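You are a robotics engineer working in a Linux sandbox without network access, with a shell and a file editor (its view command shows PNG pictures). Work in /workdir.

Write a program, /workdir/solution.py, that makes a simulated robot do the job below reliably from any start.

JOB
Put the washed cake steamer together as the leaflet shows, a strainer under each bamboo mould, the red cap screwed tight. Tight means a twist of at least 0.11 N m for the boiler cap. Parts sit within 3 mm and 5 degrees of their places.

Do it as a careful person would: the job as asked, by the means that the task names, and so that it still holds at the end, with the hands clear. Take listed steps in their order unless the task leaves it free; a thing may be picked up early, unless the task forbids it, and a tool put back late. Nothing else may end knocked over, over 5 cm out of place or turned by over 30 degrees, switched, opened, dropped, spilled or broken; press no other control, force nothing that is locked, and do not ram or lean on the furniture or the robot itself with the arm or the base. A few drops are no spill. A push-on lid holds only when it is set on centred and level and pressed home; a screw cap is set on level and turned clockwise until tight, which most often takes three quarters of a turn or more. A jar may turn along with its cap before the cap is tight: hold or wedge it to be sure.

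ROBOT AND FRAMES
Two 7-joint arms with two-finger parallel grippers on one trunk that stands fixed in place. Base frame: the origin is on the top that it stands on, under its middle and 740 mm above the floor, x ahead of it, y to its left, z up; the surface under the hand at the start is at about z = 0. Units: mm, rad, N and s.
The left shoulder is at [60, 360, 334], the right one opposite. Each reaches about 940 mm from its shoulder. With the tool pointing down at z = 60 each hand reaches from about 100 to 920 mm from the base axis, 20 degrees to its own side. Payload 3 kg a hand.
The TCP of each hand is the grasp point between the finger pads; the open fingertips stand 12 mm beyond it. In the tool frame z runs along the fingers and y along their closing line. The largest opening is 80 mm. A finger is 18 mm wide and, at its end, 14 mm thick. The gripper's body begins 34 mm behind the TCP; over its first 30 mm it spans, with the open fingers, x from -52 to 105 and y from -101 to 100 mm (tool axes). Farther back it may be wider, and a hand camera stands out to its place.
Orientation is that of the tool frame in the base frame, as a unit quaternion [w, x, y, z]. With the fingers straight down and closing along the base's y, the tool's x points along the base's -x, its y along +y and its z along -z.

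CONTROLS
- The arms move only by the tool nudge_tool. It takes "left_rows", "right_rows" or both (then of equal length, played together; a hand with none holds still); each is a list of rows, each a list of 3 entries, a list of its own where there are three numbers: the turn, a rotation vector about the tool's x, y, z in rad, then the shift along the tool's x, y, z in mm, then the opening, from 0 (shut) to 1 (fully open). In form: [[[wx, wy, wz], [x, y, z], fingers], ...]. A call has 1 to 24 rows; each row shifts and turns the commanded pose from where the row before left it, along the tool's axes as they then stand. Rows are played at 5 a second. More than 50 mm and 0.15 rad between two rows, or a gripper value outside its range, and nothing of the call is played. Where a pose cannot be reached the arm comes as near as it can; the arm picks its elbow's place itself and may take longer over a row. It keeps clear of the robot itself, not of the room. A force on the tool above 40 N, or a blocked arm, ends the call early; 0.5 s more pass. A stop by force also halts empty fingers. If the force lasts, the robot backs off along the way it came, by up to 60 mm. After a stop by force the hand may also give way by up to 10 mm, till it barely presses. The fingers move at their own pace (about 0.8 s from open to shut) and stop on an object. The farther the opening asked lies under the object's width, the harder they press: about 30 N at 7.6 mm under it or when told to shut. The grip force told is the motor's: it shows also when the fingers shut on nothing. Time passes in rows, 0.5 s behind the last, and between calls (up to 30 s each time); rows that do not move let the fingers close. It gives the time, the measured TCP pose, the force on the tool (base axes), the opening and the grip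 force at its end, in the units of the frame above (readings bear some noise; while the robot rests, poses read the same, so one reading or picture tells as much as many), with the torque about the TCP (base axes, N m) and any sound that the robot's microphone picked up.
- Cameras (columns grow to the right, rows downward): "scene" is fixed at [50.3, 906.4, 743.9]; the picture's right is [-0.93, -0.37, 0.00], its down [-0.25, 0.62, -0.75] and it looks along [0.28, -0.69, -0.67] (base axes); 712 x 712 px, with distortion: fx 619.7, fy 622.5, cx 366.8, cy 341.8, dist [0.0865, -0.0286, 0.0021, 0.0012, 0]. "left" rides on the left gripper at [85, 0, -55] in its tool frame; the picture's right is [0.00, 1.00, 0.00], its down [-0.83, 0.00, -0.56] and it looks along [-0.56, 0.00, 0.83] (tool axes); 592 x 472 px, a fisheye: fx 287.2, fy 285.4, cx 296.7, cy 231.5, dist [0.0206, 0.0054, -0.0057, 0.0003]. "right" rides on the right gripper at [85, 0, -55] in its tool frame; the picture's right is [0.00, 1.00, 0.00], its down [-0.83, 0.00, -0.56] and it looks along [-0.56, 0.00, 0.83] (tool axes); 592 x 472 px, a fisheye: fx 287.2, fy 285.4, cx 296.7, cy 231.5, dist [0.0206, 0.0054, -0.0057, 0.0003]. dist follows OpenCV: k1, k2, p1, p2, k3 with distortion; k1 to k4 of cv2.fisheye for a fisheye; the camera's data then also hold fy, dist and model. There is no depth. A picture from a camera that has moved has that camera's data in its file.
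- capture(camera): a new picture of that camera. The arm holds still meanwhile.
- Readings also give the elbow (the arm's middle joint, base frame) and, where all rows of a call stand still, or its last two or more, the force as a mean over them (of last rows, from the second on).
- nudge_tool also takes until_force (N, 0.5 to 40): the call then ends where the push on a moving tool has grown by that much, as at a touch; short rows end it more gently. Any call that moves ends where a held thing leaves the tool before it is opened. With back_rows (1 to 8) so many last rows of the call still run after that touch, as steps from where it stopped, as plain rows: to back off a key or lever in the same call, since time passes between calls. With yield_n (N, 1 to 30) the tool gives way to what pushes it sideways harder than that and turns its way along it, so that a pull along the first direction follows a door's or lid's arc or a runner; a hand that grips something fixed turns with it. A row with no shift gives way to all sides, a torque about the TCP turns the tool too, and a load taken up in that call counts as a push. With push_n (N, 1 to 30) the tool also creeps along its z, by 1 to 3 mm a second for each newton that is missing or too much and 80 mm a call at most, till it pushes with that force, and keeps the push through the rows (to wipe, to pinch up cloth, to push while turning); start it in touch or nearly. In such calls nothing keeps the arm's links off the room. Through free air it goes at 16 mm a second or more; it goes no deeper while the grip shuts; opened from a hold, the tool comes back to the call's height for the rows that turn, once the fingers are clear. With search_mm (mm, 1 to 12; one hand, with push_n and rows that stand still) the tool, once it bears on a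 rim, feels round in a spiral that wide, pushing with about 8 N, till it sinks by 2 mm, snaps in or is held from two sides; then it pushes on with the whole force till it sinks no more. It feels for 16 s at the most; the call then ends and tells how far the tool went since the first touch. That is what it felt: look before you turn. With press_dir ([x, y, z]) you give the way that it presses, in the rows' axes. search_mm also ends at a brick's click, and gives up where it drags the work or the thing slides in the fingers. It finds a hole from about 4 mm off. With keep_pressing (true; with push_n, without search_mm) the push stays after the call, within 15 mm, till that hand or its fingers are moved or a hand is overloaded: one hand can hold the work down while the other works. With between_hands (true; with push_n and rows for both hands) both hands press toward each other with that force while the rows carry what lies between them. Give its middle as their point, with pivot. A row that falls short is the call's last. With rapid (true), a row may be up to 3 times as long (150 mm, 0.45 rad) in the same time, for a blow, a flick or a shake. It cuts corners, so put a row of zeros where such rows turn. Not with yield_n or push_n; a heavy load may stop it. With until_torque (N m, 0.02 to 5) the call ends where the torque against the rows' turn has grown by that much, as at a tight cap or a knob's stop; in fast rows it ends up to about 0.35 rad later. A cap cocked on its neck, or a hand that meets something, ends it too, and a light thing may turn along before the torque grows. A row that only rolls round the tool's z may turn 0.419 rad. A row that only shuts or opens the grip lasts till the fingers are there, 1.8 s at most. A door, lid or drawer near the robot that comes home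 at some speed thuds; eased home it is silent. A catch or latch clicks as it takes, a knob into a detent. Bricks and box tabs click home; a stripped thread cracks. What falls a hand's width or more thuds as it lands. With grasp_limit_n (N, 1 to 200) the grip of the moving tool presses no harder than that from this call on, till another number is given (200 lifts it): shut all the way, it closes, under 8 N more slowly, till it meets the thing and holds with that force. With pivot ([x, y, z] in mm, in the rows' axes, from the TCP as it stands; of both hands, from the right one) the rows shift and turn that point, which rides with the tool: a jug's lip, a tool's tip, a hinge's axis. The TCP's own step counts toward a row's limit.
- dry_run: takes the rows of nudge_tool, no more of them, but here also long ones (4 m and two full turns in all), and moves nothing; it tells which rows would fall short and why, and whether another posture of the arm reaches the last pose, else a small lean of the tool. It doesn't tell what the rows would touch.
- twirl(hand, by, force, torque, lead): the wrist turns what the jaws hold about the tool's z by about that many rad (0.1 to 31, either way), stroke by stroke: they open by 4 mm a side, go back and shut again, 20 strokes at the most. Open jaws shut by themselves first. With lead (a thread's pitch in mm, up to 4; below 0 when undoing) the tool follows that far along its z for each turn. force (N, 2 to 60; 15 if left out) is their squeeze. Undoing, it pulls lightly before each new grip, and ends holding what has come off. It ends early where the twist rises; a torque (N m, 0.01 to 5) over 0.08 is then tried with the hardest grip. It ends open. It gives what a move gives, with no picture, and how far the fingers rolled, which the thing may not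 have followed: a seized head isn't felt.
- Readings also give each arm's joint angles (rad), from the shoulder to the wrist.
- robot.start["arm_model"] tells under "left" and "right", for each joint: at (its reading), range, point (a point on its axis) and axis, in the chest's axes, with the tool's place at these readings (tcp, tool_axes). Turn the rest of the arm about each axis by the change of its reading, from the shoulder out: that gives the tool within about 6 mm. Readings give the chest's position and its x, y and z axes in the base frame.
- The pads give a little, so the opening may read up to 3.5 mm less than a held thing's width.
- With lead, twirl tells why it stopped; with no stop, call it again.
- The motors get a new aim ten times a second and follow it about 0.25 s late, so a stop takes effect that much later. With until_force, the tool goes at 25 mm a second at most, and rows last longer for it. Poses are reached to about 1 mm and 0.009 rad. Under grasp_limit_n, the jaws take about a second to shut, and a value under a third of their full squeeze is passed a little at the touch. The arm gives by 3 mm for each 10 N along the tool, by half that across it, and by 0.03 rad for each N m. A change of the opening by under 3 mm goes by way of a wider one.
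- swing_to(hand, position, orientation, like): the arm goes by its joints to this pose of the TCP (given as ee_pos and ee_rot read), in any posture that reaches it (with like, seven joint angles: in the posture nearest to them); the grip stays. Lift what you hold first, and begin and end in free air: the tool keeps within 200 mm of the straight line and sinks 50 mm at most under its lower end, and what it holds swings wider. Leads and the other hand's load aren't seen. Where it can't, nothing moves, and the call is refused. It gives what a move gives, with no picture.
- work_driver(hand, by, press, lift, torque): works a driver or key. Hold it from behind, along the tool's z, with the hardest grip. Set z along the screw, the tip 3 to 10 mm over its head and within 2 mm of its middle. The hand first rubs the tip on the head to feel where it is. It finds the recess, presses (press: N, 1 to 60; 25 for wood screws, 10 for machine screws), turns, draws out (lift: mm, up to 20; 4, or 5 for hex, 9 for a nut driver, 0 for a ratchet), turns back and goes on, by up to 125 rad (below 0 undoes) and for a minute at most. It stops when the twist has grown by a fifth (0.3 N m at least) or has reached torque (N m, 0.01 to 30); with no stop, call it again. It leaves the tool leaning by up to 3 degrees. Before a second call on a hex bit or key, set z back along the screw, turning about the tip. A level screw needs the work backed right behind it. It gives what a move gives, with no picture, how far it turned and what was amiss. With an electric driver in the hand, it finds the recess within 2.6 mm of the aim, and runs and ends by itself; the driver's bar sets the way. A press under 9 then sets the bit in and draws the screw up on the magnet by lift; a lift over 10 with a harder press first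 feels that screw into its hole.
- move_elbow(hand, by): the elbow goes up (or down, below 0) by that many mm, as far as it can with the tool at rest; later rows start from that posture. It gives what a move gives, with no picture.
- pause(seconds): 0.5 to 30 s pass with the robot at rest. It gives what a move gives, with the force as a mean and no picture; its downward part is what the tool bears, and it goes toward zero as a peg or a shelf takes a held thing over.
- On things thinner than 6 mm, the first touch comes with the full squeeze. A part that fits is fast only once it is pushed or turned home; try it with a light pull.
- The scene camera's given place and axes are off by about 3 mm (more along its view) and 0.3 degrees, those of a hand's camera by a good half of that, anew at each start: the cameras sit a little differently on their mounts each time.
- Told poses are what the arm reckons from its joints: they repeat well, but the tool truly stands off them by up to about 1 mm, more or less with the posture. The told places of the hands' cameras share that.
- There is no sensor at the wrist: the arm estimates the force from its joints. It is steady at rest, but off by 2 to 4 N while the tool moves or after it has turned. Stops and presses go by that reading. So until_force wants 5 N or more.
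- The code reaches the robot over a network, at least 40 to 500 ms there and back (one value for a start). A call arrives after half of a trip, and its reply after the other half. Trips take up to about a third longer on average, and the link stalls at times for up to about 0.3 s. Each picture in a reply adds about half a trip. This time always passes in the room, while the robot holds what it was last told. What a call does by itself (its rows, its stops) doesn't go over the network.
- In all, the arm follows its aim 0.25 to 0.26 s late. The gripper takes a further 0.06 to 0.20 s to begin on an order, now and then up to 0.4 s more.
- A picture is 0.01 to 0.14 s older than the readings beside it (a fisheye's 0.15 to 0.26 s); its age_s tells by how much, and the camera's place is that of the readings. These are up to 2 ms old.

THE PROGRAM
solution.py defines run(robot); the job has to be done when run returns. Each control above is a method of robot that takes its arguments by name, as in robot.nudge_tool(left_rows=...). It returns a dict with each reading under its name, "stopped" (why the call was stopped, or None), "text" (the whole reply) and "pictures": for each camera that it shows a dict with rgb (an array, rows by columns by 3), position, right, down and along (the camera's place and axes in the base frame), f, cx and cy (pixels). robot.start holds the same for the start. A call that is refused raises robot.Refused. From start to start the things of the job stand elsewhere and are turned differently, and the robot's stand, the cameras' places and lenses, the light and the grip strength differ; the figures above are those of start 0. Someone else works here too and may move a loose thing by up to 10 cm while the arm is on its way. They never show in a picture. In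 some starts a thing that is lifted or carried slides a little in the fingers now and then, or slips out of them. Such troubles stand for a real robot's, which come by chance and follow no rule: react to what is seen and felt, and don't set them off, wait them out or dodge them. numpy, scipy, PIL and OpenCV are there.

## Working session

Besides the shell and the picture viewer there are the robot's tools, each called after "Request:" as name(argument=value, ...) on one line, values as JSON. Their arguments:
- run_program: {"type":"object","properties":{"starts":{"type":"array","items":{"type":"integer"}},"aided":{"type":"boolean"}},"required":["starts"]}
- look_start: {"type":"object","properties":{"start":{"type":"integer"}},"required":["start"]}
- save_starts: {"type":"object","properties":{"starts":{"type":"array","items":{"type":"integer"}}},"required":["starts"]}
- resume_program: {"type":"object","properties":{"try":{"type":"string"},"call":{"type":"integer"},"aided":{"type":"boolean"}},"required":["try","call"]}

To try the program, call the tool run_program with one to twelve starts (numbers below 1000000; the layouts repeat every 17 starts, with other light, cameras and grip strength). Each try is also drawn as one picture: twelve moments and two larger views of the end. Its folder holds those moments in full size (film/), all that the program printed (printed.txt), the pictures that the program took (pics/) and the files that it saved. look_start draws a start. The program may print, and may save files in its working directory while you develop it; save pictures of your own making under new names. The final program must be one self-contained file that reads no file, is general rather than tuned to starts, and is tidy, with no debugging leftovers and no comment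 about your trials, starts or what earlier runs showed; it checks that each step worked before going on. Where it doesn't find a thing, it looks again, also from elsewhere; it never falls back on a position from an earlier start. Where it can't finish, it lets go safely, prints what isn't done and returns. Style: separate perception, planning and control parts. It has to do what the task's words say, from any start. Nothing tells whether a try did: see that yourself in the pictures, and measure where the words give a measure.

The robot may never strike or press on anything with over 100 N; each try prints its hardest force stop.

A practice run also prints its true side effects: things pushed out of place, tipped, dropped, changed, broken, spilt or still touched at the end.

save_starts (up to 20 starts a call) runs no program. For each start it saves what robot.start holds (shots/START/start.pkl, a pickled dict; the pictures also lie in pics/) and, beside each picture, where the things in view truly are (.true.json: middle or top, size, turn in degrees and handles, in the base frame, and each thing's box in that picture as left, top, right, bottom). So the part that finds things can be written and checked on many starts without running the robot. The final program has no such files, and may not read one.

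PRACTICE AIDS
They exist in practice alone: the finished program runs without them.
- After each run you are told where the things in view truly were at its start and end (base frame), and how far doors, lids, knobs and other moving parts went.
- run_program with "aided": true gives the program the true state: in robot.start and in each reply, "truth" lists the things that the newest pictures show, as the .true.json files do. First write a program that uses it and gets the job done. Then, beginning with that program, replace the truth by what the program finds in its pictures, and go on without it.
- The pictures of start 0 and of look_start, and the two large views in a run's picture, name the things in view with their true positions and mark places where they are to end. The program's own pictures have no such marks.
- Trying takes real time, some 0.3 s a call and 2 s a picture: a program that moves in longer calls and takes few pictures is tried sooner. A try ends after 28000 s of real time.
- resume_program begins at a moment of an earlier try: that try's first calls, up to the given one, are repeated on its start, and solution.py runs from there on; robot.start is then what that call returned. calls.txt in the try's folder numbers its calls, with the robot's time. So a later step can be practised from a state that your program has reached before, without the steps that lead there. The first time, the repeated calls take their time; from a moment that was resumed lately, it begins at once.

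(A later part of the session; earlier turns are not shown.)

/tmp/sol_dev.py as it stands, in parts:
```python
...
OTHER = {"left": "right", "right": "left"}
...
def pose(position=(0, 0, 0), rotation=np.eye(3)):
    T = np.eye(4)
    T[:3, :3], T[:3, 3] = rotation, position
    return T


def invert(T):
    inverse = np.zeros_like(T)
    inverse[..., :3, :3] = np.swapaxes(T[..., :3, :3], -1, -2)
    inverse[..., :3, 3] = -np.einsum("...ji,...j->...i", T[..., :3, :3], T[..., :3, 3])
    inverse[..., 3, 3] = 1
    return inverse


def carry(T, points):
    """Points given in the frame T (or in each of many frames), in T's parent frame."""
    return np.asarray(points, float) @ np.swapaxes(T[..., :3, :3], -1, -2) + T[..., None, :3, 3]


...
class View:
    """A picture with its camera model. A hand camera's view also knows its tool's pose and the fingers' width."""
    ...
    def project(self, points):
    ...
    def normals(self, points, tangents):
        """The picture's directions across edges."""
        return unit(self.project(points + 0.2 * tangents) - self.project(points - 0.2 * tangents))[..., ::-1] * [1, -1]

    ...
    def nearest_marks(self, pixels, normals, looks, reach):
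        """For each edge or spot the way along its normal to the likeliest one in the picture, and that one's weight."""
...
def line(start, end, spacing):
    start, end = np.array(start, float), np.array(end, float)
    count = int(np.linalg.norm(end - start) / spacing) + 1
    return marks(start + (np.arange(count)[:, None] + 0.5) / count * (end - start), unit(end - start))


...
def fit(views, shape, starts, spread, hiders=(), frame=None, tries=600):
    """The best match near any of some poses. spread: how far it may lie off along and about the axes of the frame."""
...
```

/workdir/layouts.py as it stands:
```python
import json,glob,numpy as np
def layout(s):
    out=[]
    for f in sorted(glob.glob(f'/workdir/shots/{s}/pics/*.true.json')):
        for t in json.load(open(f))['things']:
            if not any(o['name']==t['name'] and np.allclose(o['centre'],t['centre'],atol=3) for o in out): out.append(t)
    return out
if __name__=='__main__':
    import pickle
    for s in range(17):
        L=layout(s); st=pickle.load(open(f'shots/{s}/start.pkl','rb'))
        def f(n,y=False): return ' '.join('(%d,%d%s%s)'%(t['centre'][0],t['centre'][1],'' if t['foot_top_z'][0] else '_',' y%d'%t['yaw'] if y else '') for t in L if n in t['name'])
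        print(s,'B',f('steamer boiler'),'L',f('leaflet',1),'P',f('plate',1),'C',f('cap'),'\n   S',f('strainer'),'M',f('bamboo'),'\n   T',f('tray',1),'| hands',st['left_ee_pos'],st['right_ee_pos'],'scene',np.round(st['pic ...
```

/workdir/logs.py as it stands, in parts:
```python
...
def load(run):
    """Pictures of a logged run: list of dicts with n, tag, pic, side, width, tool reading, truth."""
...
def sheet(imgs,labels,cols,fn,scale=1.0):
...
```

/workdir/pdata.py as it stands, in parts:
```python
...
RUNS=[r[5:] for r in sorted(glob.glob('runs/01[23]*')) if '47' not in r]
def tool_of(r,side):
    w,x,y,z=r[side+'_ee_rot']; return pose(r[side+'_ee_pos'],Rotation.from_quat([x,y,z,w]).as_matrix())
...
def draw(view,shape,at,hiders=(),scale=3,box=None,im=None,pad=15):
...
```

```bash
cd /workdir && cat pdata.py m16.py logs.py build.py fake.py
```

```text
"""Logged pictures with truth, for offline perception work."""
import build,logs,glob,pickle,numpy as np,cv2,time,sys
S=build.load(); globals().update({k:v for k,v in S.__dict__.items() if not k.startswith('__')})
np.set_printoptions(precision=2,suppress=True,linewidth=200)
KINDS={"boiler cap":CAP,"nozzle plate":PLATE,"steam strainer":STRAINER,"bamboo mould":MOULD}
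RUNS=[r[5:] for r in sorted(glob.glob('runs/01[23]*')) if '47' not in r]
def tool_of(r,side):
    w,x,y,z=r[side+'_ee_rot']; return pose(r[side+'_ee_pos'],Rotation.from_quat([x,y,z,w]).as_matrix())
def view_of(p,err=None):
    if p['cam']=='scene': return View(p['pic'])
    return View(p['pic'],tool_of(p['reading'],p['cam']),p['reading'][p['cam']+'_width'],np.zeros(3) if err is None else err[p['cam']])
def true_pose(t,kind): return pose([t['centre'][0],t['centre'][1],(t['centre'][2]-kind.height/2+(t['foot_top_z'][0]+t['foot_top_z'][1]-kind.height)/1)/3 if False else (t['foot_top_z'][0]+t['foot_top_z'][1]-kind.height)/2],turn_z(np.radians(t['yaw'])))
def draw(view,shape,at,hiders=(),scale=3,box=None,im=None,pad=15):
    o=Outline(view,shape,at,hiders); px=o.pixels(at)
    if box is None:
        c=px.mean(0) if len(px) else view.middle; h=max(np.abs(px-c).max()+pad if len(px) else 200,30); box=(c[0]-h,c[1]-h,2*h)
    s=300/box[2] if scale==3 else scale; n=int(box[2]*s)
    g=np.stack(np.meshgrid(np.arange(n),np.arange(n)),-1)/s+box[:2]
    im=sample((255*(view.rgb/255)**0.7).astype(np.uint8),g,cv2.INTER_CUBIC)
    for q,l in zip(px,o.looks): cv2.circle(im,tuple(np.int32((q-box[:2])*s*8)),8,[(0,255,255),(255,255,0),(0,0,255),(255,0,255)][l],-1,cv2.LINE_AA,3)
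    return im
from pdata import *
def mk(out,tip,back,back2,inner):
    def shape(eye):
        segs=[]
        for s in (1,-1):
            c=[(9,41,tip),(9,out,tip),(9,out,back),(-9,out,back2),(-9,inner,back2),(-9,inner,3)]
            segs+=[line(np.array(a)*[1,s,1],np.array(b)*[1,s,1],1.0)[1:-1] for a,b in zip(c,c[1:])]
        shape.segs=segs
        return np.vstack(segs)
    return shape
par=[49,10,-5.3,-5.3,41]
if len(sys.argv)>1: par=eval(sys.argv[1])
shape=mk(*par)
files=[(str(k),pickle.load(open(f,'rb')),[]) for k,f in enumerate(sorted(glob.glob('shots/*/start.pkl')))]+[(r,)+logs.load(r) for r in RUNS]
allo=[];res=[]
for name,st,P in files:
    for side in OTHER:
        ps=[p for p in P if p['cam']==side and p['reading'][side+'_width']>79] or [dict(pic=st['pictures'][side],reading=st)]
        o=[]
        for p in ps:
            T=tool_of(p['reading'],side); v=View(p['pic'])
            m=fit([v],shape,[T],[1.5,1.5,1.5,1e-5,1e-5,1e-5],frame=T); o.append(np.append(-(invert(T)@m.pose)[:3,3],m.edges))
            r=[]
            for seg in shape.segs:
                ol=Outline(v,lambda e:seg,m.pose,()); off,w=v.nearest_marks(ol.pixels(m.pose),ol.normals,ol.looks,2); r.append((off*w).sum()/(w.sum()+1e-6))
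            res.append(r)
        o=np.array(o); allo.append(o.mean(0))
        if len(o)>1: print(name,side,len(o),o.mean(0),'sd',o.std(0))
allo=np.array(allo); print('mean',allo.mean(0),'sd',allo.std(0),'min',allo.min(0)); print('res',np.mean(res,0),np.std(res,0))
import pickle,cv2,numpy as np
def load(run):
    """Pictures of a logged run: list of dicts with n, tag, pic, side, width, tool reading, truth."""
    L=pickle.load(open(f'/workdir/runs/{run}/log.pkl','rb')); last=L[0][3]; out=[]
    for n,name,kw,r,tag in L:
        if 'left_ee_pos' in r: last=r
        for cam,p in r.get('pictures',{}).items():
            p=dict(p,rgb=cv2.imdecode(p['rgb'],cv2.IMREAD_UNCHANGED))
            out.append(dict(n=n,tag='/'.join(tag[-5:-2]),pic=p,cam=cam,reading=last,truth=r.get('truth')))
    return L[0][3],out
def sheet(imgs,labels,cols,fn,scale=1.0):
    imgs=[cv2.resize(i,None,fx=scale,fy=scale,interpolation=cv2.INTER_AREA) if scale!=1 else i for i in imgs]
    h=max(i.shape[0] for i in imgs); w=max(i.shape[1] for i in imgs); rows=-(-len(imgs)//cols)
    S=np.zeros((rows*h,cols*w,3),np.uint8)
    for k,(i,l) in enumerate(zip(imgs,labels)):
        if i.ndim==2: i=np.dstack([i]*3)
        y,x=k//cols*h,k%cols*w; S[y:y+i.shape[0],x:x+i.shape[1]]=i
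        cv2.putText(S,str(l),(x+3,y+13),0,0.45,(0,0,0),3); cv2.putText(S,str(l),(x+3,y+13),0,0.45,(255,255,0),1)
    cv2.imwrite(fn,S[...,::-1])
import sys,glob,os
def source(extra=()):
    return ''.join(open(f).read() for f in sorted(glob.glob('/workdir/src/[0-9]*.py'))+list(extra))
def load(extra=()):
    import types
    m=types.ModuleType('sol'); sys.modules['sol']=m
    open('/tmp/sol_dev.py','w').write(source(extra))
    exec(compile(source(extra),'/tmp/sol_dev.py','exec'),m.__dict__); return m
if __name__=='__main__':
    open('/workdir/solution.py','w').write(source(['/workdir/dev/'+e+'.py' for e in sys.argv[1:]]))
"""A kinematic stand-in for the robot, to test the control flow with the truth-backed Sight."""
import build,pickle,sys,time,copy,numpy as np
from layouts import layout
S=build.load(['/workdir/dev/aided.py']); globals().update({k:v for k,v in S.__dict__.items() if not k.startswith('__')})
class Fake:
    class Refused(Exception): pass
    def __init__(s,n):
        s.start=pickle.load(open(f'shots/{n}/start.pkl','rb')); st=s.start
        s.arms={h:Arm(h,st['arm_model'][h],np.array(st['chest position'])) for h in OTHER}
        s.q={h:s.arms[h].from_reading(st[h+'_joint angles']) for h in OTHER}; s.w={h:80.0 for h in OTHER}
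        s.aim={h:s.arms[h].tool_pose(s.q[h]) for h in OTHER}
        s.T=layout(n); s.held={h:None for h in OTHER}; s.calls=0; s.pics=0; s.turned=0
        by=[t for t in s.T if 'steamer boiler' in t['name']][0]['centre'][1]
        if sum('tray' in t['name'] for t in s.T)<2: s.T.append(dict(name='nozzle tray',centre=[350,by+320,7],yaw=-90,tilt=0))
        for t in s.T:
            if t['name'] in KINDS: t['P']=pose([*t['centre'][:2],t['foot_top_z'][0]],turn_z(np.radians(t['yaw'])))
        while sum('strainer' in t['name'] for t in s.T)<4: s.T.append(dict(name='steam strainer',P=pose([470,by+150,0])))
        for h in OTHER: st.update(s.reply())
        for p in st['pictures'].values(): p['truth']=s.truth()
    def truth(s):
        out=[]
        for t in s.T:
            t=dict(t)
            if 'P' in t:
                P=t.pop('P'); k=KINDS[t['name']]; t.update(centre=list(P[:3,3]+P[:3,2]*k.height/2),yaw=np.degrees(heading(P)),tilt=round(np.degrees(lean(P))),foot_top_z=[P[2,3],P[2,3]+k.height])
            out.append(t)
        return out
    def reply(s,stopped=None,**more):
        r=dict(stopped=stopped,text=stopped or '',**more); s.calls+=1
        for h in OTHER:
            T=s.arms[h].tool_pose(s.q[h]); x,y,z,w=Rotation.from_matrix(T[:3,:3]).as_quat()
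            r.update({h+'_ee_pos':T[:3,3],h+'_ee_rot':[w,x,y,z],h+'_joint angles':s.arms[h].to_reading(s.q[h]),h+'_width':s.w[h]})
            if s.held[h]: s.held[h][0]['P']=T@s.held[h][1]
        return r
    def swing_to(s,hand,position,orientation,like):
        s.q[hand]=s.arms[hand].from_reading(like); s.aim[hand]=s.arms[hand].tool_pose(s.q[hand]); return s.reply()
    def dry_run(s,**kw): return dict(text='every row is in reach')
    def floor(s,t):
        P=t['P'][:3,3]; k=KINDS[t['name']]; B=[u for u in s.T if 'steamer boiler' in u['name']][0]['centre']
        if abs(P[0]-B[0])<80 and abs(P[1]-B[1])<135: return {CAP:109,PLATE:86.5}.get(k,99.5)
        return 4
    def nudge_tool(s,until_force=None,**kw):
        h='left' if 'left_rows' in kw else 'right'; rows=kw[h+'_rows']; assert 1<=len(rows)<=24
        for r in rows:
            assert np.linalg.norm(r[1])<=50 and np.linalg.norm(r[0])<=0.15 and 0<=r[2]<=1,r
            s.aim[h]=s.aim[h]@pose(r[1],turn(r[0])); s.q[h]=s.arms[h].track(s.q[h],[s.aim[h]]*2)[0][-1]; T=s.arms[h].tool_pose(s.q[h])
            if r[2]>0.1: s.held[h]=None; s.w[h]=r[2]*80
            elif not s.held[h]:
                near=[t for t in s.T if 'P' in t and np.linalg.norm(t['P'][:3,3]+KINDS[t['name']].grip*UP-T[:3,3])<12]
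                s.w[h]=2*KINDS[near[0]['name']].radius-1 if near else 0
                if near: s.held[h]=(near[0],invert(T)@near[0]['P'])
            s.reply(); s.calls-=1
            if until_force and s.held[h] and s.held[h][0]['P'][2,3]<s.floor(s.held[h][0])+1.2: s.aim[h]=T; return s.reply('the force on the tool changed by as much as was asked')
        return s.reply()
    def twirl(s,hand,by,**kw):
        r=min(by,max(14-s.turned,0.03)); s.turned+=r; return s.reply('the twist at the wrist rose to the torque asked for' if r<by else None,**{'fingers rolled':r})
    def capture(s,camera):
        s.pics+=1; p=dict(s.start['pictures'][camera],truth=s.truth())
        if camera in OTHER: p['position']=carry(s.arms[camera].tool_pose(s.q[camera]),HAND_CAMERA)[0]
        return dict(pictures={camera:p})
if __name__=='__main__':
    import builtins
    S.print=lambda *a,**k: None if str(a[0]).startswith(('  ','touch','twirl','trays')) else builtins.print('   ',*a)
    for n in map(int,sys.argv[1:]):
        f=Fake(n); t0=time.time(); job=Job(f); job.run()
        print(n,'done',[int(st.thing is not None) for st in job.steps],'calls',f.calls,'pics',f.pics,'%.0fs'%(time.time()-t0),flush=True)
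```

```bash
cd /workdir && sed -n 125,185p src/25_plan.py; cat shots/0/pics/*scene*.true.json | head -60; ls shots/0/pics runs my | head -120
```

```text
    def room_of_arm(self, frames):
        """The room of the links, and that between the far end of the arm and its own near end."""
        arm, margins = self.arm, self.margins
        centres = arm.ball_centres(frames)
        moving, radii = centres[:, arm.link > 1], arm.radii[arm.link > 1]
        room = np.minimum(self.room_among(moving, radii + margins.arm, self.solids), self.room_from_other_arm(moving, radii))
        room = np.minimum(room, self.room_among(moving, radii + margins.robot, self.feet))
        room = np.minimum(room, (moving[..., 2] - radii).min(1) - max(margins.floor, TRAY_RIM + margins.arm))
        tool = self.tool_balls[::2]
        for balls, radii, near_end in ((carry(frames[:, 8], tool[:, :3]), tool[:, 3], (arm.link > 0) & (arm.link <= 4)),
                                       (centres[:, arm.link >= 5], arm.radii[arm.link >= 5], arm.link <= 2)):
            own = centres[:, near_end]
            squares = ((balls ** 2).sum(-1)[:, :, None] + (own ** 2).sum(-1)[:, None]
                       - 2 * balls @ np.swapaxes(own, 1, 2))
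            gaps = np.sqrt(np.maximum(squares, 0)) - radii[:, None] - arm.radii[near_end]
            room = np.minimum(room, gaps.min((1, 2)) - self.OWN_GAP - margins.robot)
        return room

    def room(self, q):
        frames = self.arm.frames(q)
        return np.minimum(self.room_of_tool(frames[:, 8]), self.room_of_arm(frames))


JOINT_WEIGHT = np.array([1.0, 1.0, 0.8, 0.8, 0.5, 0.5, 0.25])


def effort(a, b):
    return np.linalg.norm((a - b) * JOINT_WEIGHT, axis=-1)


def joint_line(a, b):
    return a + np.linspace(0, 1, int(effort(a, b) / 0.02) + 3)[:, None] * (b - a)


def swings_along(arm, a, b):
    """Cuts a joint move into pieces in which the tool keeps near the straight line, as swing_to wants it."""
    tools = arm.tool_pose(joint_line(a, b))
    straight = np.array([tools[0], *between(tools[0], tools[-1], len(tools) - 1)])
    tilts, strays = np.linalg.norm((tools - straight)[:, :3, 2:], axis=1).max(0)
    sinks = straight[:, 2, 3].min() - tools[:, 2, 3].min()
    if strays < 130 and tilts < 0.25 and sinks < 25:
        return [b]
    return swings_along(arm, a, (a + b) / 2) + swings_along(arm, (a + b) / 2, b)


def find_way(space, start, goal, rng, upright=None, most_lean=np.pi):
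    """Postures to swing through from start to goal, by a lazily checked road map; None if there is no way.

    upright is the load's axis in the tool frame, which may lean by most_lean at the most.
    """
    arm = space.arm
    end_rooms = np.minimum(space.room(np.array([start, goal])), 0) - 1

    def free(q):
        needed = np.minimum(0, np.minimum(end_rooms[0] + 100 * effort(q, start), end_rooms[1] + 100 * effort(q, goal)))
        level = True if upright is None else arm.tool_pose(q)[:, 2, :3] @ upright > np.cos(most_lean)
        return (space.room(q) >= needed) & level

    def raised(q):
        return arm.track(q, [shifted(arm.tool_pose(q), rise * UP) for rise in (40, 80, 130, 190, 260)])[0]

{"time_s": 0.0, "things": [{"name": "nozzle plate", "centre": [415.0, 401.0, 27.0], "size": [200.0, 162.0, 44.0], "yaw": -165.0, "tilt": 1, "foot_top_z": [4.0, 50.0], "box": [184, 387, 342, 485]}, {"name": "bamboo mould", "centre": [486.0, -223.0, 42.0], "size": [45.0, 45.0, 75.0], "yaw": -77.0, "tilt": 0, "foot_top_z": [4.0, 79.0], "box": [366, 190, 387, 231]}, {"name": "steam strainer", "centre": [195.0, 354.0, 14.0], "size": [32.0, 32.0, 19.0], "yaw": 100.0, "tilt": 0, "foot_top_z": [4.0, 23.0], "box": [405, 442, 427, 467]}, {"name": "bamboo mould", "centre": [348.0, -402.0, 42.0], "size": [45.0, 45.0, 75.0], "yaw": 15.0, "tilt": 0, "foot_top_z": [4.0, 79.0], "box": [448, 165, 472, 204]}, {"name": "steam strainer", "centre": [222.0, 593.0, 10.0], "size": [32.0, 32.0, 19.0], "yaw": 109.0, "tilt": 0, "foot_top_z": [0.0, 19.0], "box": [317, 582, 344, 616]}, {"name": "bamboo mould", "centre": [273.0, -397.0, 42.0], "size": [45.0, 45.0, 75.0], "yaw": -90.0, "tilt": 0, "foot_top_z": [4.0, 79.0], "box": [479, 172, 504, 212]}, {"name": "steam strainer", "centre": [363.0, 208.0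, 14.0], "size": [32.0, 32.0, 19.0], "yaw": 1.0, "tilt": 0, "foot_top_z": [4.0, 23.0], "box": [341, 350, 359, 370]}, {"name": "bamboo mould", "centre": [246.0, -196.0, 42.0], "size": [45.0, 45.0, 75.0], "yaw": -17.0, "tilt": 0, "foot_top_z": [4.0, 79.0], "box": [467, 217, 493, 261]}, {"name": "boiler cap", "centre": [178.0, -85.0, 9.0], "size": [37.0, 37.0, 18.0], "yaw": -12.0, "tilt": 0, "foot_top_z": [0.0, 18.0]}, {"name": "steamer leaflet", "centre": [653.0, 35.0, 133.0], "size": [420.0, 193.0, 265.0], "yaw": -94.0, "tilt": 0, "foot_top_z": [0.0, 265.0], "box": [124, 98, 343, 349]}, {"name": "mould tray", "centre": [355.0, -295.0, 7.0], "size": [320.0, 360.0, 14.0], "yaw": -90.0, "tilt": 0, "foot_top_z": [0.0, 14.0], "box": [343, 172, 527, 277]}, {"name": "steamer boiler", "centre": [335.0, 25.0, 57.0], "size": [270.0, 160.0, 113.0], "yaw": -90.0, "tilt": 0, "foot_top_z": [0.0, 113.0], "box": [333, 221, 467, 361]}]}my:
a.png
a1.png
a2.png
a3.png
a4.png
a5.png
b.png
c.png
hands.png
leaf.png
scenes0.png
scenes1.png
scenes2.png
z.png

runs:
002_start4
003_start4
004_start4
005_start4
006_start4
007_start4
008_start4
009_start4
010_start4
011_start4
012_start22
012_start26
012_start33
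013_start34
013_start35
013_start36
013_start37
013_start40
013_start41
013_start42
013_start44
013_start45
013_start46
013_start47
013_start48

shots/0/pics:
000_left.json
000_left.png
000_left.true.json
000_right.json
000_right.png
000_right.true.json
000_scene.json
000_scene.png
000_scene.true.json
```

View /workdir/start0/pics/000_scene.png

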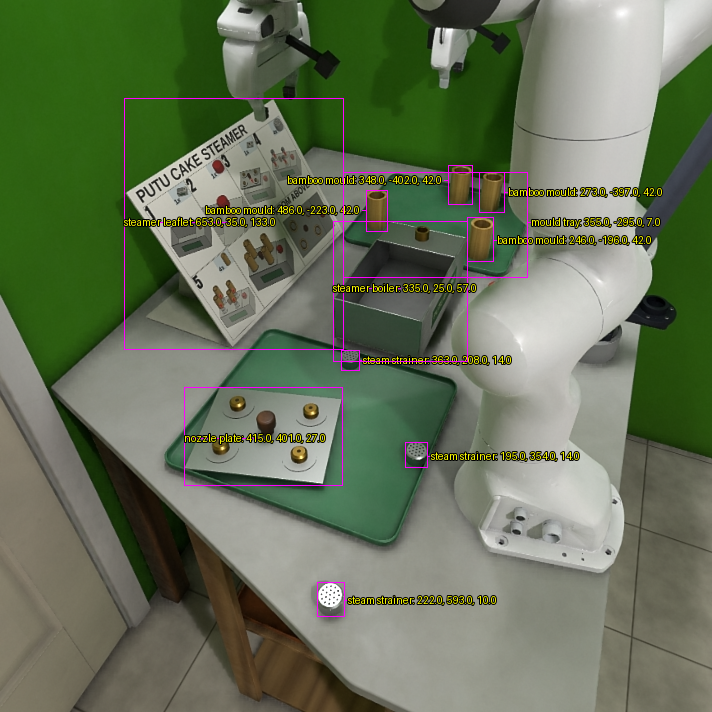

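```bash
cd /workdir && export OMP_NUM_THREADS=1 OPENBLAS_NUM_THREADS=1 && cat > m17.py <<'E'
from pdata import *
st,P=logs.load(sys.argv[1])
print([(p['n'],p['tag'],p['cam']) for p in P])
a,b=int(sys.argv[2]),int(sys.argv[3])
Q=P[a:b]
logs.sheet([p['pic']['rgb'] for p in Q],[f"{p['n']} {p['tag']}" for p in Q],3,'my/a.png',0.85)
E
python3 m17.py 013_start34 1 10
```

```text
[(0, '', 'scene'), (0, '', 'right'), (0, '', 'left'), (5, 'run/survey/look_over', 'left'), (7, 'run/survey/look_over', 'left'), (9, 'run/survey/look_over', 'left'), (12, 'run/survey/look_over', 'right'), (17, 'run/do/take', 'left'), (21, 'run/do/take', 'left'), (26, 'do/put/check_load', 'left'), (28, 'do/put/check_load', 'left'), (31, 'do/put/check_load', 'left'), (34, 'run/do/put', 'left'), (38, 'run/do/put', 'left'), (40, 'run/do/screw', 'left'), (48, 'run/do/screw', 'left'), (50, 'run/do/screw', 'left'), (52, 'run/do/look_over', 'left'), (55, 'run/do/look_over', 'right'), (58, 'run/do/take', 'left'), (62, 'run/do/take', 'left'), (67, 'do/put/check_load', 'left'), (69, 'do/put/check_load', 'left'), (72, 'do/put/check_load', 'left'), (75, 'run/do/put', 'left'), (79, 'run/do/put', 'left'), (84, 'run/do/take', 'right'), (88, 'run/do/take', 'right'), (93, 'do/put/check_load', 'right'), (96, 'do/put/check_load', 'right'), (99, 'do/put/check_load', 'right'), (102, 'run/do/put', 'right'), (106, 'run/do/put', 'right'), (110, 'run/do/take', 'left'), (114, 'run/do/take', 'left'), (118, 'run/do/take', 'left'), (122, 'run/do/take', 'left'), (127, 'do/put/check_load', 'left'), (131, 'do/put/check_load', 'left'), (134, 'do/put/check_load', 'left'), (137, 'run/do/put', 'left'), (141, 'run/do/put', 'left'), (146, 'run/do/take', 'right'), (150, 'run/do/take', 'right'), (155, 'do/put/check_load', 'right'), (157, 'do/put/check_load',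 'right'), (160, 'do/put/check_load', 'right'), (163, 'run/do/put', 'right'), (167, 'run/do/put', 'right'), (169, 'run/do/take', 'right'), (173, 'run/do/take', 'right'), (178, 'do/put/check_load', 'right'), (181, 'do/put/check_load', 'right'), (184, 'do/put/check_load', 'right'), (187, 'run/do/put', 'right'), (191, 'run/do/put', 'right'), (197, 'run/do/take', 'left'), (201, 'run/do/take', 'left'), (206, 'do/put/check_load', 'left'), (208, 'do/put/check_load', 'left'), (211, 'do/put/check_load', 'left'), (214, 'run/do/put', 'left'), (218, 'run/do/put', 'left'), (220, 'run/do/take', 'left'), (224, 'run/do/take', 'left'), (229, 'do/put/check_load', 'left'), (231, 'do/put/check_load', 'left'), (234, 'do/put/check_load', 'left'), (237, 'run/do/put', 'left'), (241, 'run/do/put', 'left'), (243, 'run/do/take', 'left'), (247, 'run/do/take', 'left'), (252, 'do/put/check_load', 'left'), (255, 'do/put/check_load', 'left'), (258, 'do/put/check_load', 'left'), (261, 'run/do/put', 'left'), (265, 'run/do/put', 'left'), (268, 'run/do/take', 'left'), (272, 'run/do/take', 'left'), (277, 'do/put/check_load', 'left'), (280, 'do/put/check_load', 'left'), (283, 'do/put/check_load', 'left'), (286, 'run/do/put', 'left'), (290, 'run/do/put', 'left'), (293, 'run/run/look_over', 'right'), (295, 'run/run/look_over', 'right')]
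```

View /workdir/my/a.png

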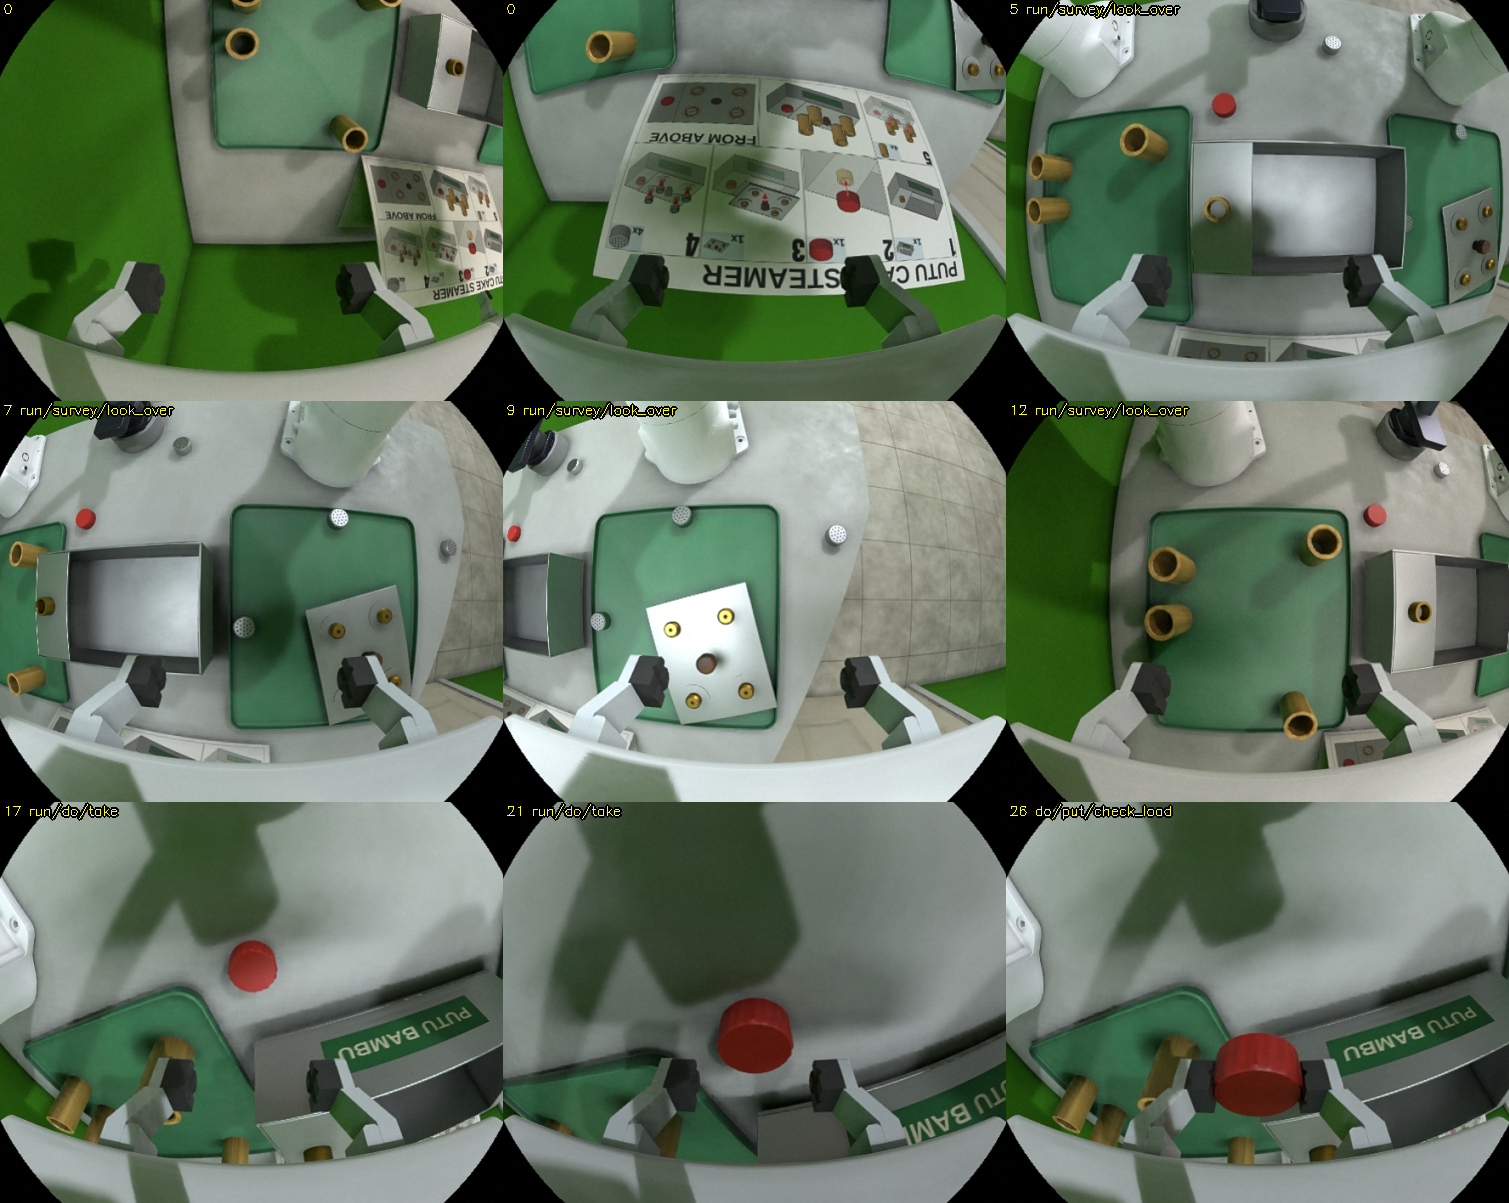

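```bash
cd /workdir && export OMP_NUM_THREADS=1 OPENBLAS_NUM_THREADS=1 && cat > m17.py <<'E'
from pdata import *
st,P=logs.load(sys.argv[1])
ns=list(map(int,sys.argv[2:]))
Q=[p for p in P if p['n'] in ns]
logs.sheet([p['pic']['rgb'] for p in Q],[f"{p['n']} {p['tag']}" for p in Q],3 if len(Q)<10 else 4,'my/a.png',0.85 if len(Q)<10 else 0.66)
E
python3 m17.py 013_start34 28 31 38 50 58 69 72 79 96 99 106 157 160 201 208 211
```

```text
(no output)
```

View /workdir/my/a.png

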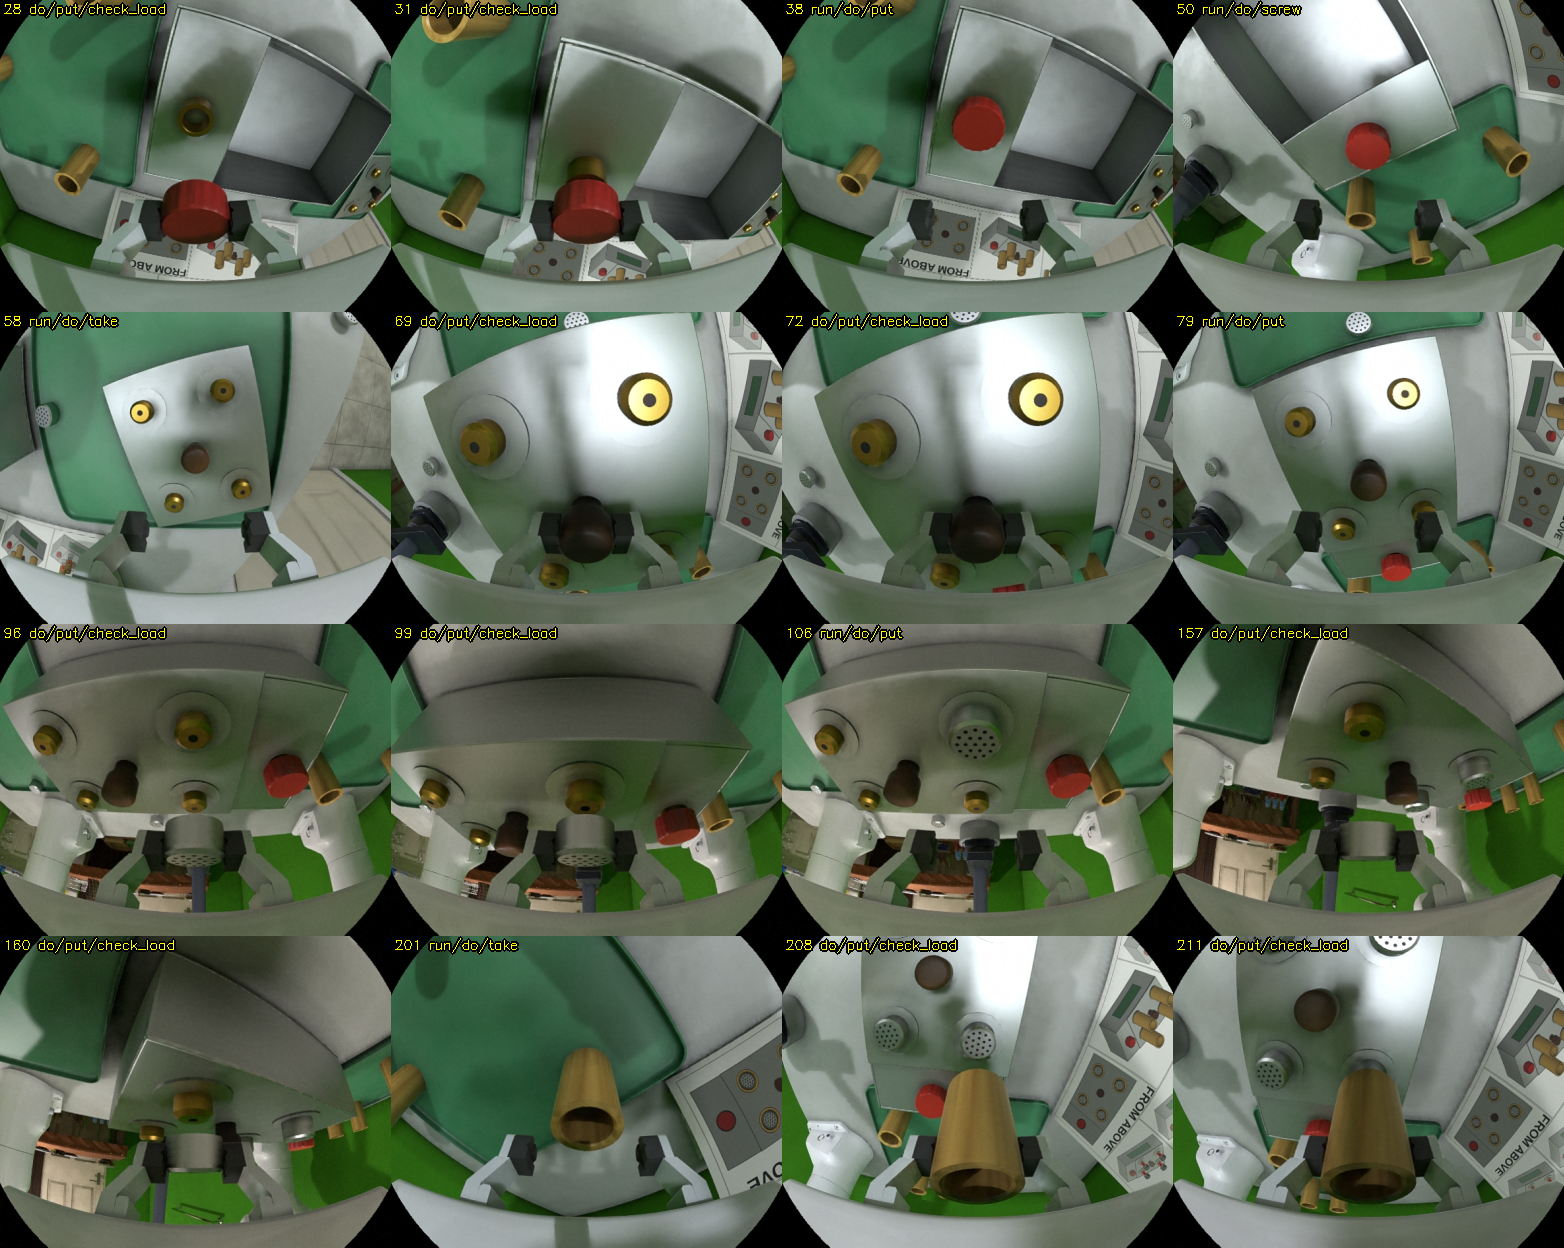

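```bash
cd /workdir && export OMP_NUM_THREADS=1 OPENBLAS_NUM_THREADS=1 && cat > m18.py <<'E'
from pdata import *
def mk(out,tip,back,back2,inner):
    def shape(eye):
        segs=[]
        for s in (1,):
            c=[(9,41,tip),(9,out,tip),(9,out,back),(-9,out,back2),(-9,inner,back2),(-9,inner,3)]
            segs+=[line(np.array(a)*[1,s,1],np.array(b)*[1,s,1],1.0)[1:-1] for a,b in zip(c,c[1:])]
        return np.vstack(segs)
    return shape
shape=mk(49,10,-5.3,-5.3,41)
ims=[]
for r in RUNS[:6]:
    st,P=logs.load(r)
    for p in [P[3],P[6]]:
        T=tool_of(p['reading'],p['cam']); v=View(p['pic'])
        m=fit([v],shape,[T],[1.5,1.5,1.5,1e-5,1e-5,1e-5],frame=T)
        ims.append(draw(v,shape,m.pose,pad=22))
logs.sheet(ims,['']*len(ims),4,'my/a.png',1.25)
E
python3 m18.py
```

```text
(no output)
```

View /workdir/my/a.png

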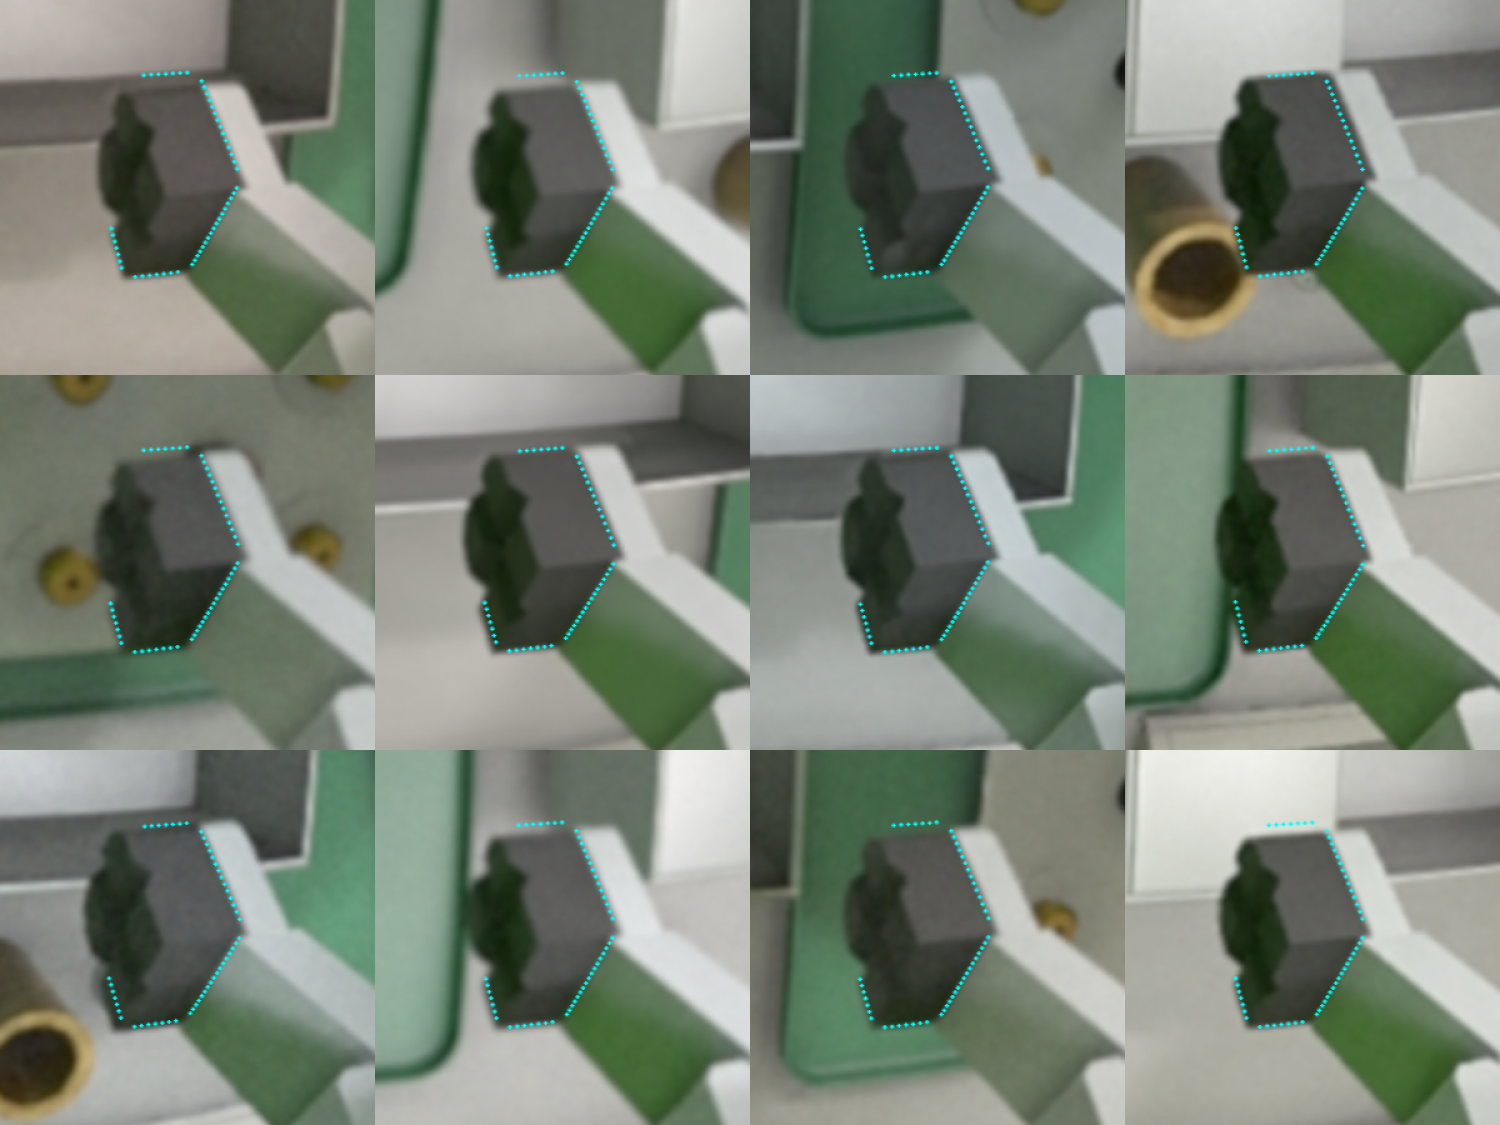

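```bash
cd /workdir && export OMP_NUM_THREADS=1 OPENBLAS_NUM_THREADS=1 && cat > m18.py <<'E'
from pdata import *
def mk(par):
    out,tip,back,far,inner,near,white=par
    segs=[]
    for s in (1,-1):
        c=[(near,41.5,tip),(near,out,tip),(near,out,back),(far,out,back),(far,inner,back),(far,inner,2)]
        segs+=[line(np.array(a)*[1,s,1],np.array(b)*[1,s,1],1.0)[1:-1] for a,b in zip(c,c[1:])]
        segs+=[line((near,s*42.5,back),(near,s*(out-1),back),1.0), line((near,s*white,tip-2),(near,s*white,back+2),1.0)]
    rows=np.vstack(segs)
    return (lambda eye:rows),segs
D=[]
for r in RUNS:
    st,P=logs.load(r)
    for side in OTHER:
        ps=[p for p in P if p['cam']==side and p['reading'][side+'_width']>79][:2]
        vs=[]
        for p in ps:
            T=tool_of(p['reading'],side); v=View(p['pic']); v.position=carry(invert(T),v.position)[0]; v.axes=v.axes@T[:3,:3]
            v.edges; v.directions; v.tints; vs.append(v)
        D.append(vs)
par=np.array([49,9,-5.3,-9,41,9,54.0])
sp=[1.6,1.6,1.6,1e-5,1e-5,1e-5]
for it in range(8):
    shape,segs=mk(par); A=np.zeros((7,7)); b=np.zeros(7); O=[]; R=[]
    for vs in D:
        m=fit(vs,shape,[pose()],sp); O.append(np.append(-m.pose[:3,3],m.edges))
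        for v in vs:
            rows=shape(0); pts=carry(m.pose,rows[:,:3]); px=v.project(pts); n=v.normals(pts,rows[:,3:6])
            off,w=v.nearest_marks(px,n,rows[:,6].astype(int),2)
            J=[]
            for k in range(7):
                r2=mk(par+1e-4*np.eye(7)[k])[0](0)
                if len(r2)!=len(rows): r2=mk(par-1e-4*np.eye(7)[k])[0](0); sg=-1
                else: sg=1
                J.append(sg*((v.project(carry(m.pose,r2[:,:3]))-px)*n).sum(1)/1e-4)
            J=np.array(J); A+=(J*w)@J.T; b+=(J*w)@off
            idx=np.repeat(np.arange(len(segs)),[len(s) for s in segs]); R.append([(off*w)[idx==k].sum()/(w[idx==k].sum()+1e-6) for k in range(len(segs))])
    O=np.array(O); print(par,'mean',O.mean(0),'sd',O.std(0),'min',O[:,3].min()); print('   res',np.mean(R,0),'sd',np.std(R,0))
    par=par+np.linalg.solve(A+1e-6*np.eye(7),b)
    mo=-O.mean(0); par[[3,5]]+=mo[0]*0.8; par[[1,2]]+=mo[2]*0.8
    par=par.round(2)+0.003
print(O)
E
python3 m18.py
```

```text
[49.   9.  -5.3 -9.  41.   9.  54. ] mean [-0.05 -0.   -0.68  0.82] sd [1.4  1.03 1.72 0.04] min 0.7404579782250317
   res [-0.13  0.07 -0.29  0.36  0.89 -0.63  0.37  0.21 -0.14  0.55 -0.45 -1.04  0.46 -0.52] sd [0.69 0.33 0.46 0.53 0.71 0.59 0.48 0.62 0.37 0.5  0.54 0.81 0.46 0.55]
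[49.08  9.61 -4.6  -9.46 40.92  8.9  54.2 ] mean [ 0.01 -0.01 -0.13  0.83] sd [1.4  1.03 1.73 0.03] min 0.7547857024606656
   res [-0.11  0.1  -0.19  0.12  0.75 -0.69  0.18  0.07 -0.19  0.44 -0.28 -0.9   0.51 -0.33] sd [0.65 0.36 0.46 0.54 0.49 0.71 0.48 0.62 0.37 0.48 0.57 0.72 0.45 0.51]
[49.18  9.79 -4.35 -9.87 40.84  8.76 54.36] mean [ 0.01 -0.01 -0.02  0.83] sd [1.4  1.03 1.73 0.03] min 0.7567046779645772
   res [-0.06  0.07 -0.14 -0.04  0.3  -0.65  0.08  0.05 -0.18  0.39 -0.17 -0.46  0.53 -0.21] sd [0.63 0.32 0.47 0.56 0.35 0.79 0.47 0.55 0.36 0.53 0.59 0.54 0.54 0.48]
[ 49.31   9.93  -4.18 -10.24  40.89   8.58  54.53] mean [ 0.01 -0.02 -0.    0.83] sd [1.41 1.04 1.74 0.03] min 0.7555169700184415
   res [-0.03  0.03 -0.1  -0.13  0.11 -0.6  -0.01  0.01 -0.14  0.34 -0.12 -0.21  0.5  -0.13] sd [0.61 0.32 0.47 0.58 0.34 0.7  0.47 0.54 0.33 0.54 0.61 0.53 0.56 0.48]
[ 49.44  10.08  -4.02 -10.58  41.     8.38  54.7 ] mean [ 0.01 -0.02  0.    0.83] sd [1.41 1.04 1.75 0.03] min 0.7537250563963805
   res [-0.    0.02 -0.08 -0.18  0.03 -0.62 -0.07 -0.03 -0.14  0.32 -0.08 -0.14  0.52 -0.07] sd [0.6  0.34 0.47 0.59 0.34 0.71 0.47 0.54 0.34 0.57 0.61 0.53 0.58 0.48]
[ 49.58  10.25  -3.86 -10.9   41.12   8.17  54.86] mean [ 0.01 -0.02  0.01  0.82] sd [1.41 1.04 1.75 0.03] min 0.7397456573417317
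   res [ 0.    0.   -0.06 -0.2  -0.02 -0.44 -0.09 -0.08 -0.14  0.28 -0.06 -0.12  0.41 -0.06] sd [0.58 0.33 0.46 0.58 0.38 0.65 0.48 0.54 0.34 0.53 0.65 0.54 0.51 0.47]
[ 49.74  10.44  -3.7  -11.22  41.25   7.93  55.03] mean [ 0.01 -0.02  0.    0.82] sd [1.42 1.04 1.76 0.03] min 0.7395373785943407
   res [ 0.01 -0.01 -0.06 -0.21 -0.04 -0.41 -0.08 -0.07 -0.13  0.28 -0.06 -0.09  0.43 -0.06] sd [0.59 0.33 0.46 0.58 0.37 0.73 0.48 0.53 0.34 0.54 0.65 0.55 0.53 0.48]
[ 49.9   10.65  -3.53 -11.55  41.39   7.68  55.21] mean [ 0.01 -0.02  0.01  0.82] sd [1.42 1.05 1.76 0.03] min 0.7399827672233397
   res [ 0.02 -0.01 -0.05 -0.22 -0.02 -0.42 -0.09 -0.07 -0.13  0.28 -0.06 -0.09  0.44 -0.05] sd [0.59 0.33 0.45 0.58 0.36 0.72 0.48 0.52 0.34 0.54 0.64 0.57 0.53 0.48]
[[ 2.62 -0.11 -2.39  0.8 ]
 [ 3.62 -0.01 -3.07  0.84]
 [-0.27  0.2  -1.43  0.84]
 [-1.05  1.22  0.62  0.77]
 [-0.88  0.61 -0.23  0.82]
 [-1.1   0.39  2.9   0.84]
 [-0.95 -0.53 -0.82  0.85]
 [ 0.35  1.38  1.3   0.82]
 [-2.49  0.01  2.65  0.82]
 [-0.26  0.57 -0.7   0.79]
 [-0.96 -1.23 -0.79  0.86]
 [ 1.64  0.43 -0.89  0.78]
 [ 0.25  1.29  3.48  0.85]
 [-0.19 -2.11  0.75  0.76]
 [-1.73 -0.2  -0.55  0.85]
 [ 2.29  0.5  -3.41  0.74]
 [ 0.96 -0.97 -1.02  0.82]
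 [ 1.18 -0.72 -1.73  0.85]
 [ 0.07  1.32  1.24  0.83]
 [-0.35 -2.78  0.83  0.74]
 [-2.09 -0.11  0.52  0.85]
 [ 0.72 -0.34 -1.54  0.82]
 [-0.43 -0.34 -0.59  0.86]
 [-0.09 -0.35  0.54  0.84]
 [-2.01 -0.76  3.37  0.83]
 [ 1.68  0.82 -1.23  0.8 ]
 [-0.31  2.15  1.37  0.84]
 [-0.07 -0.88  0.97  0.8 ]]
```

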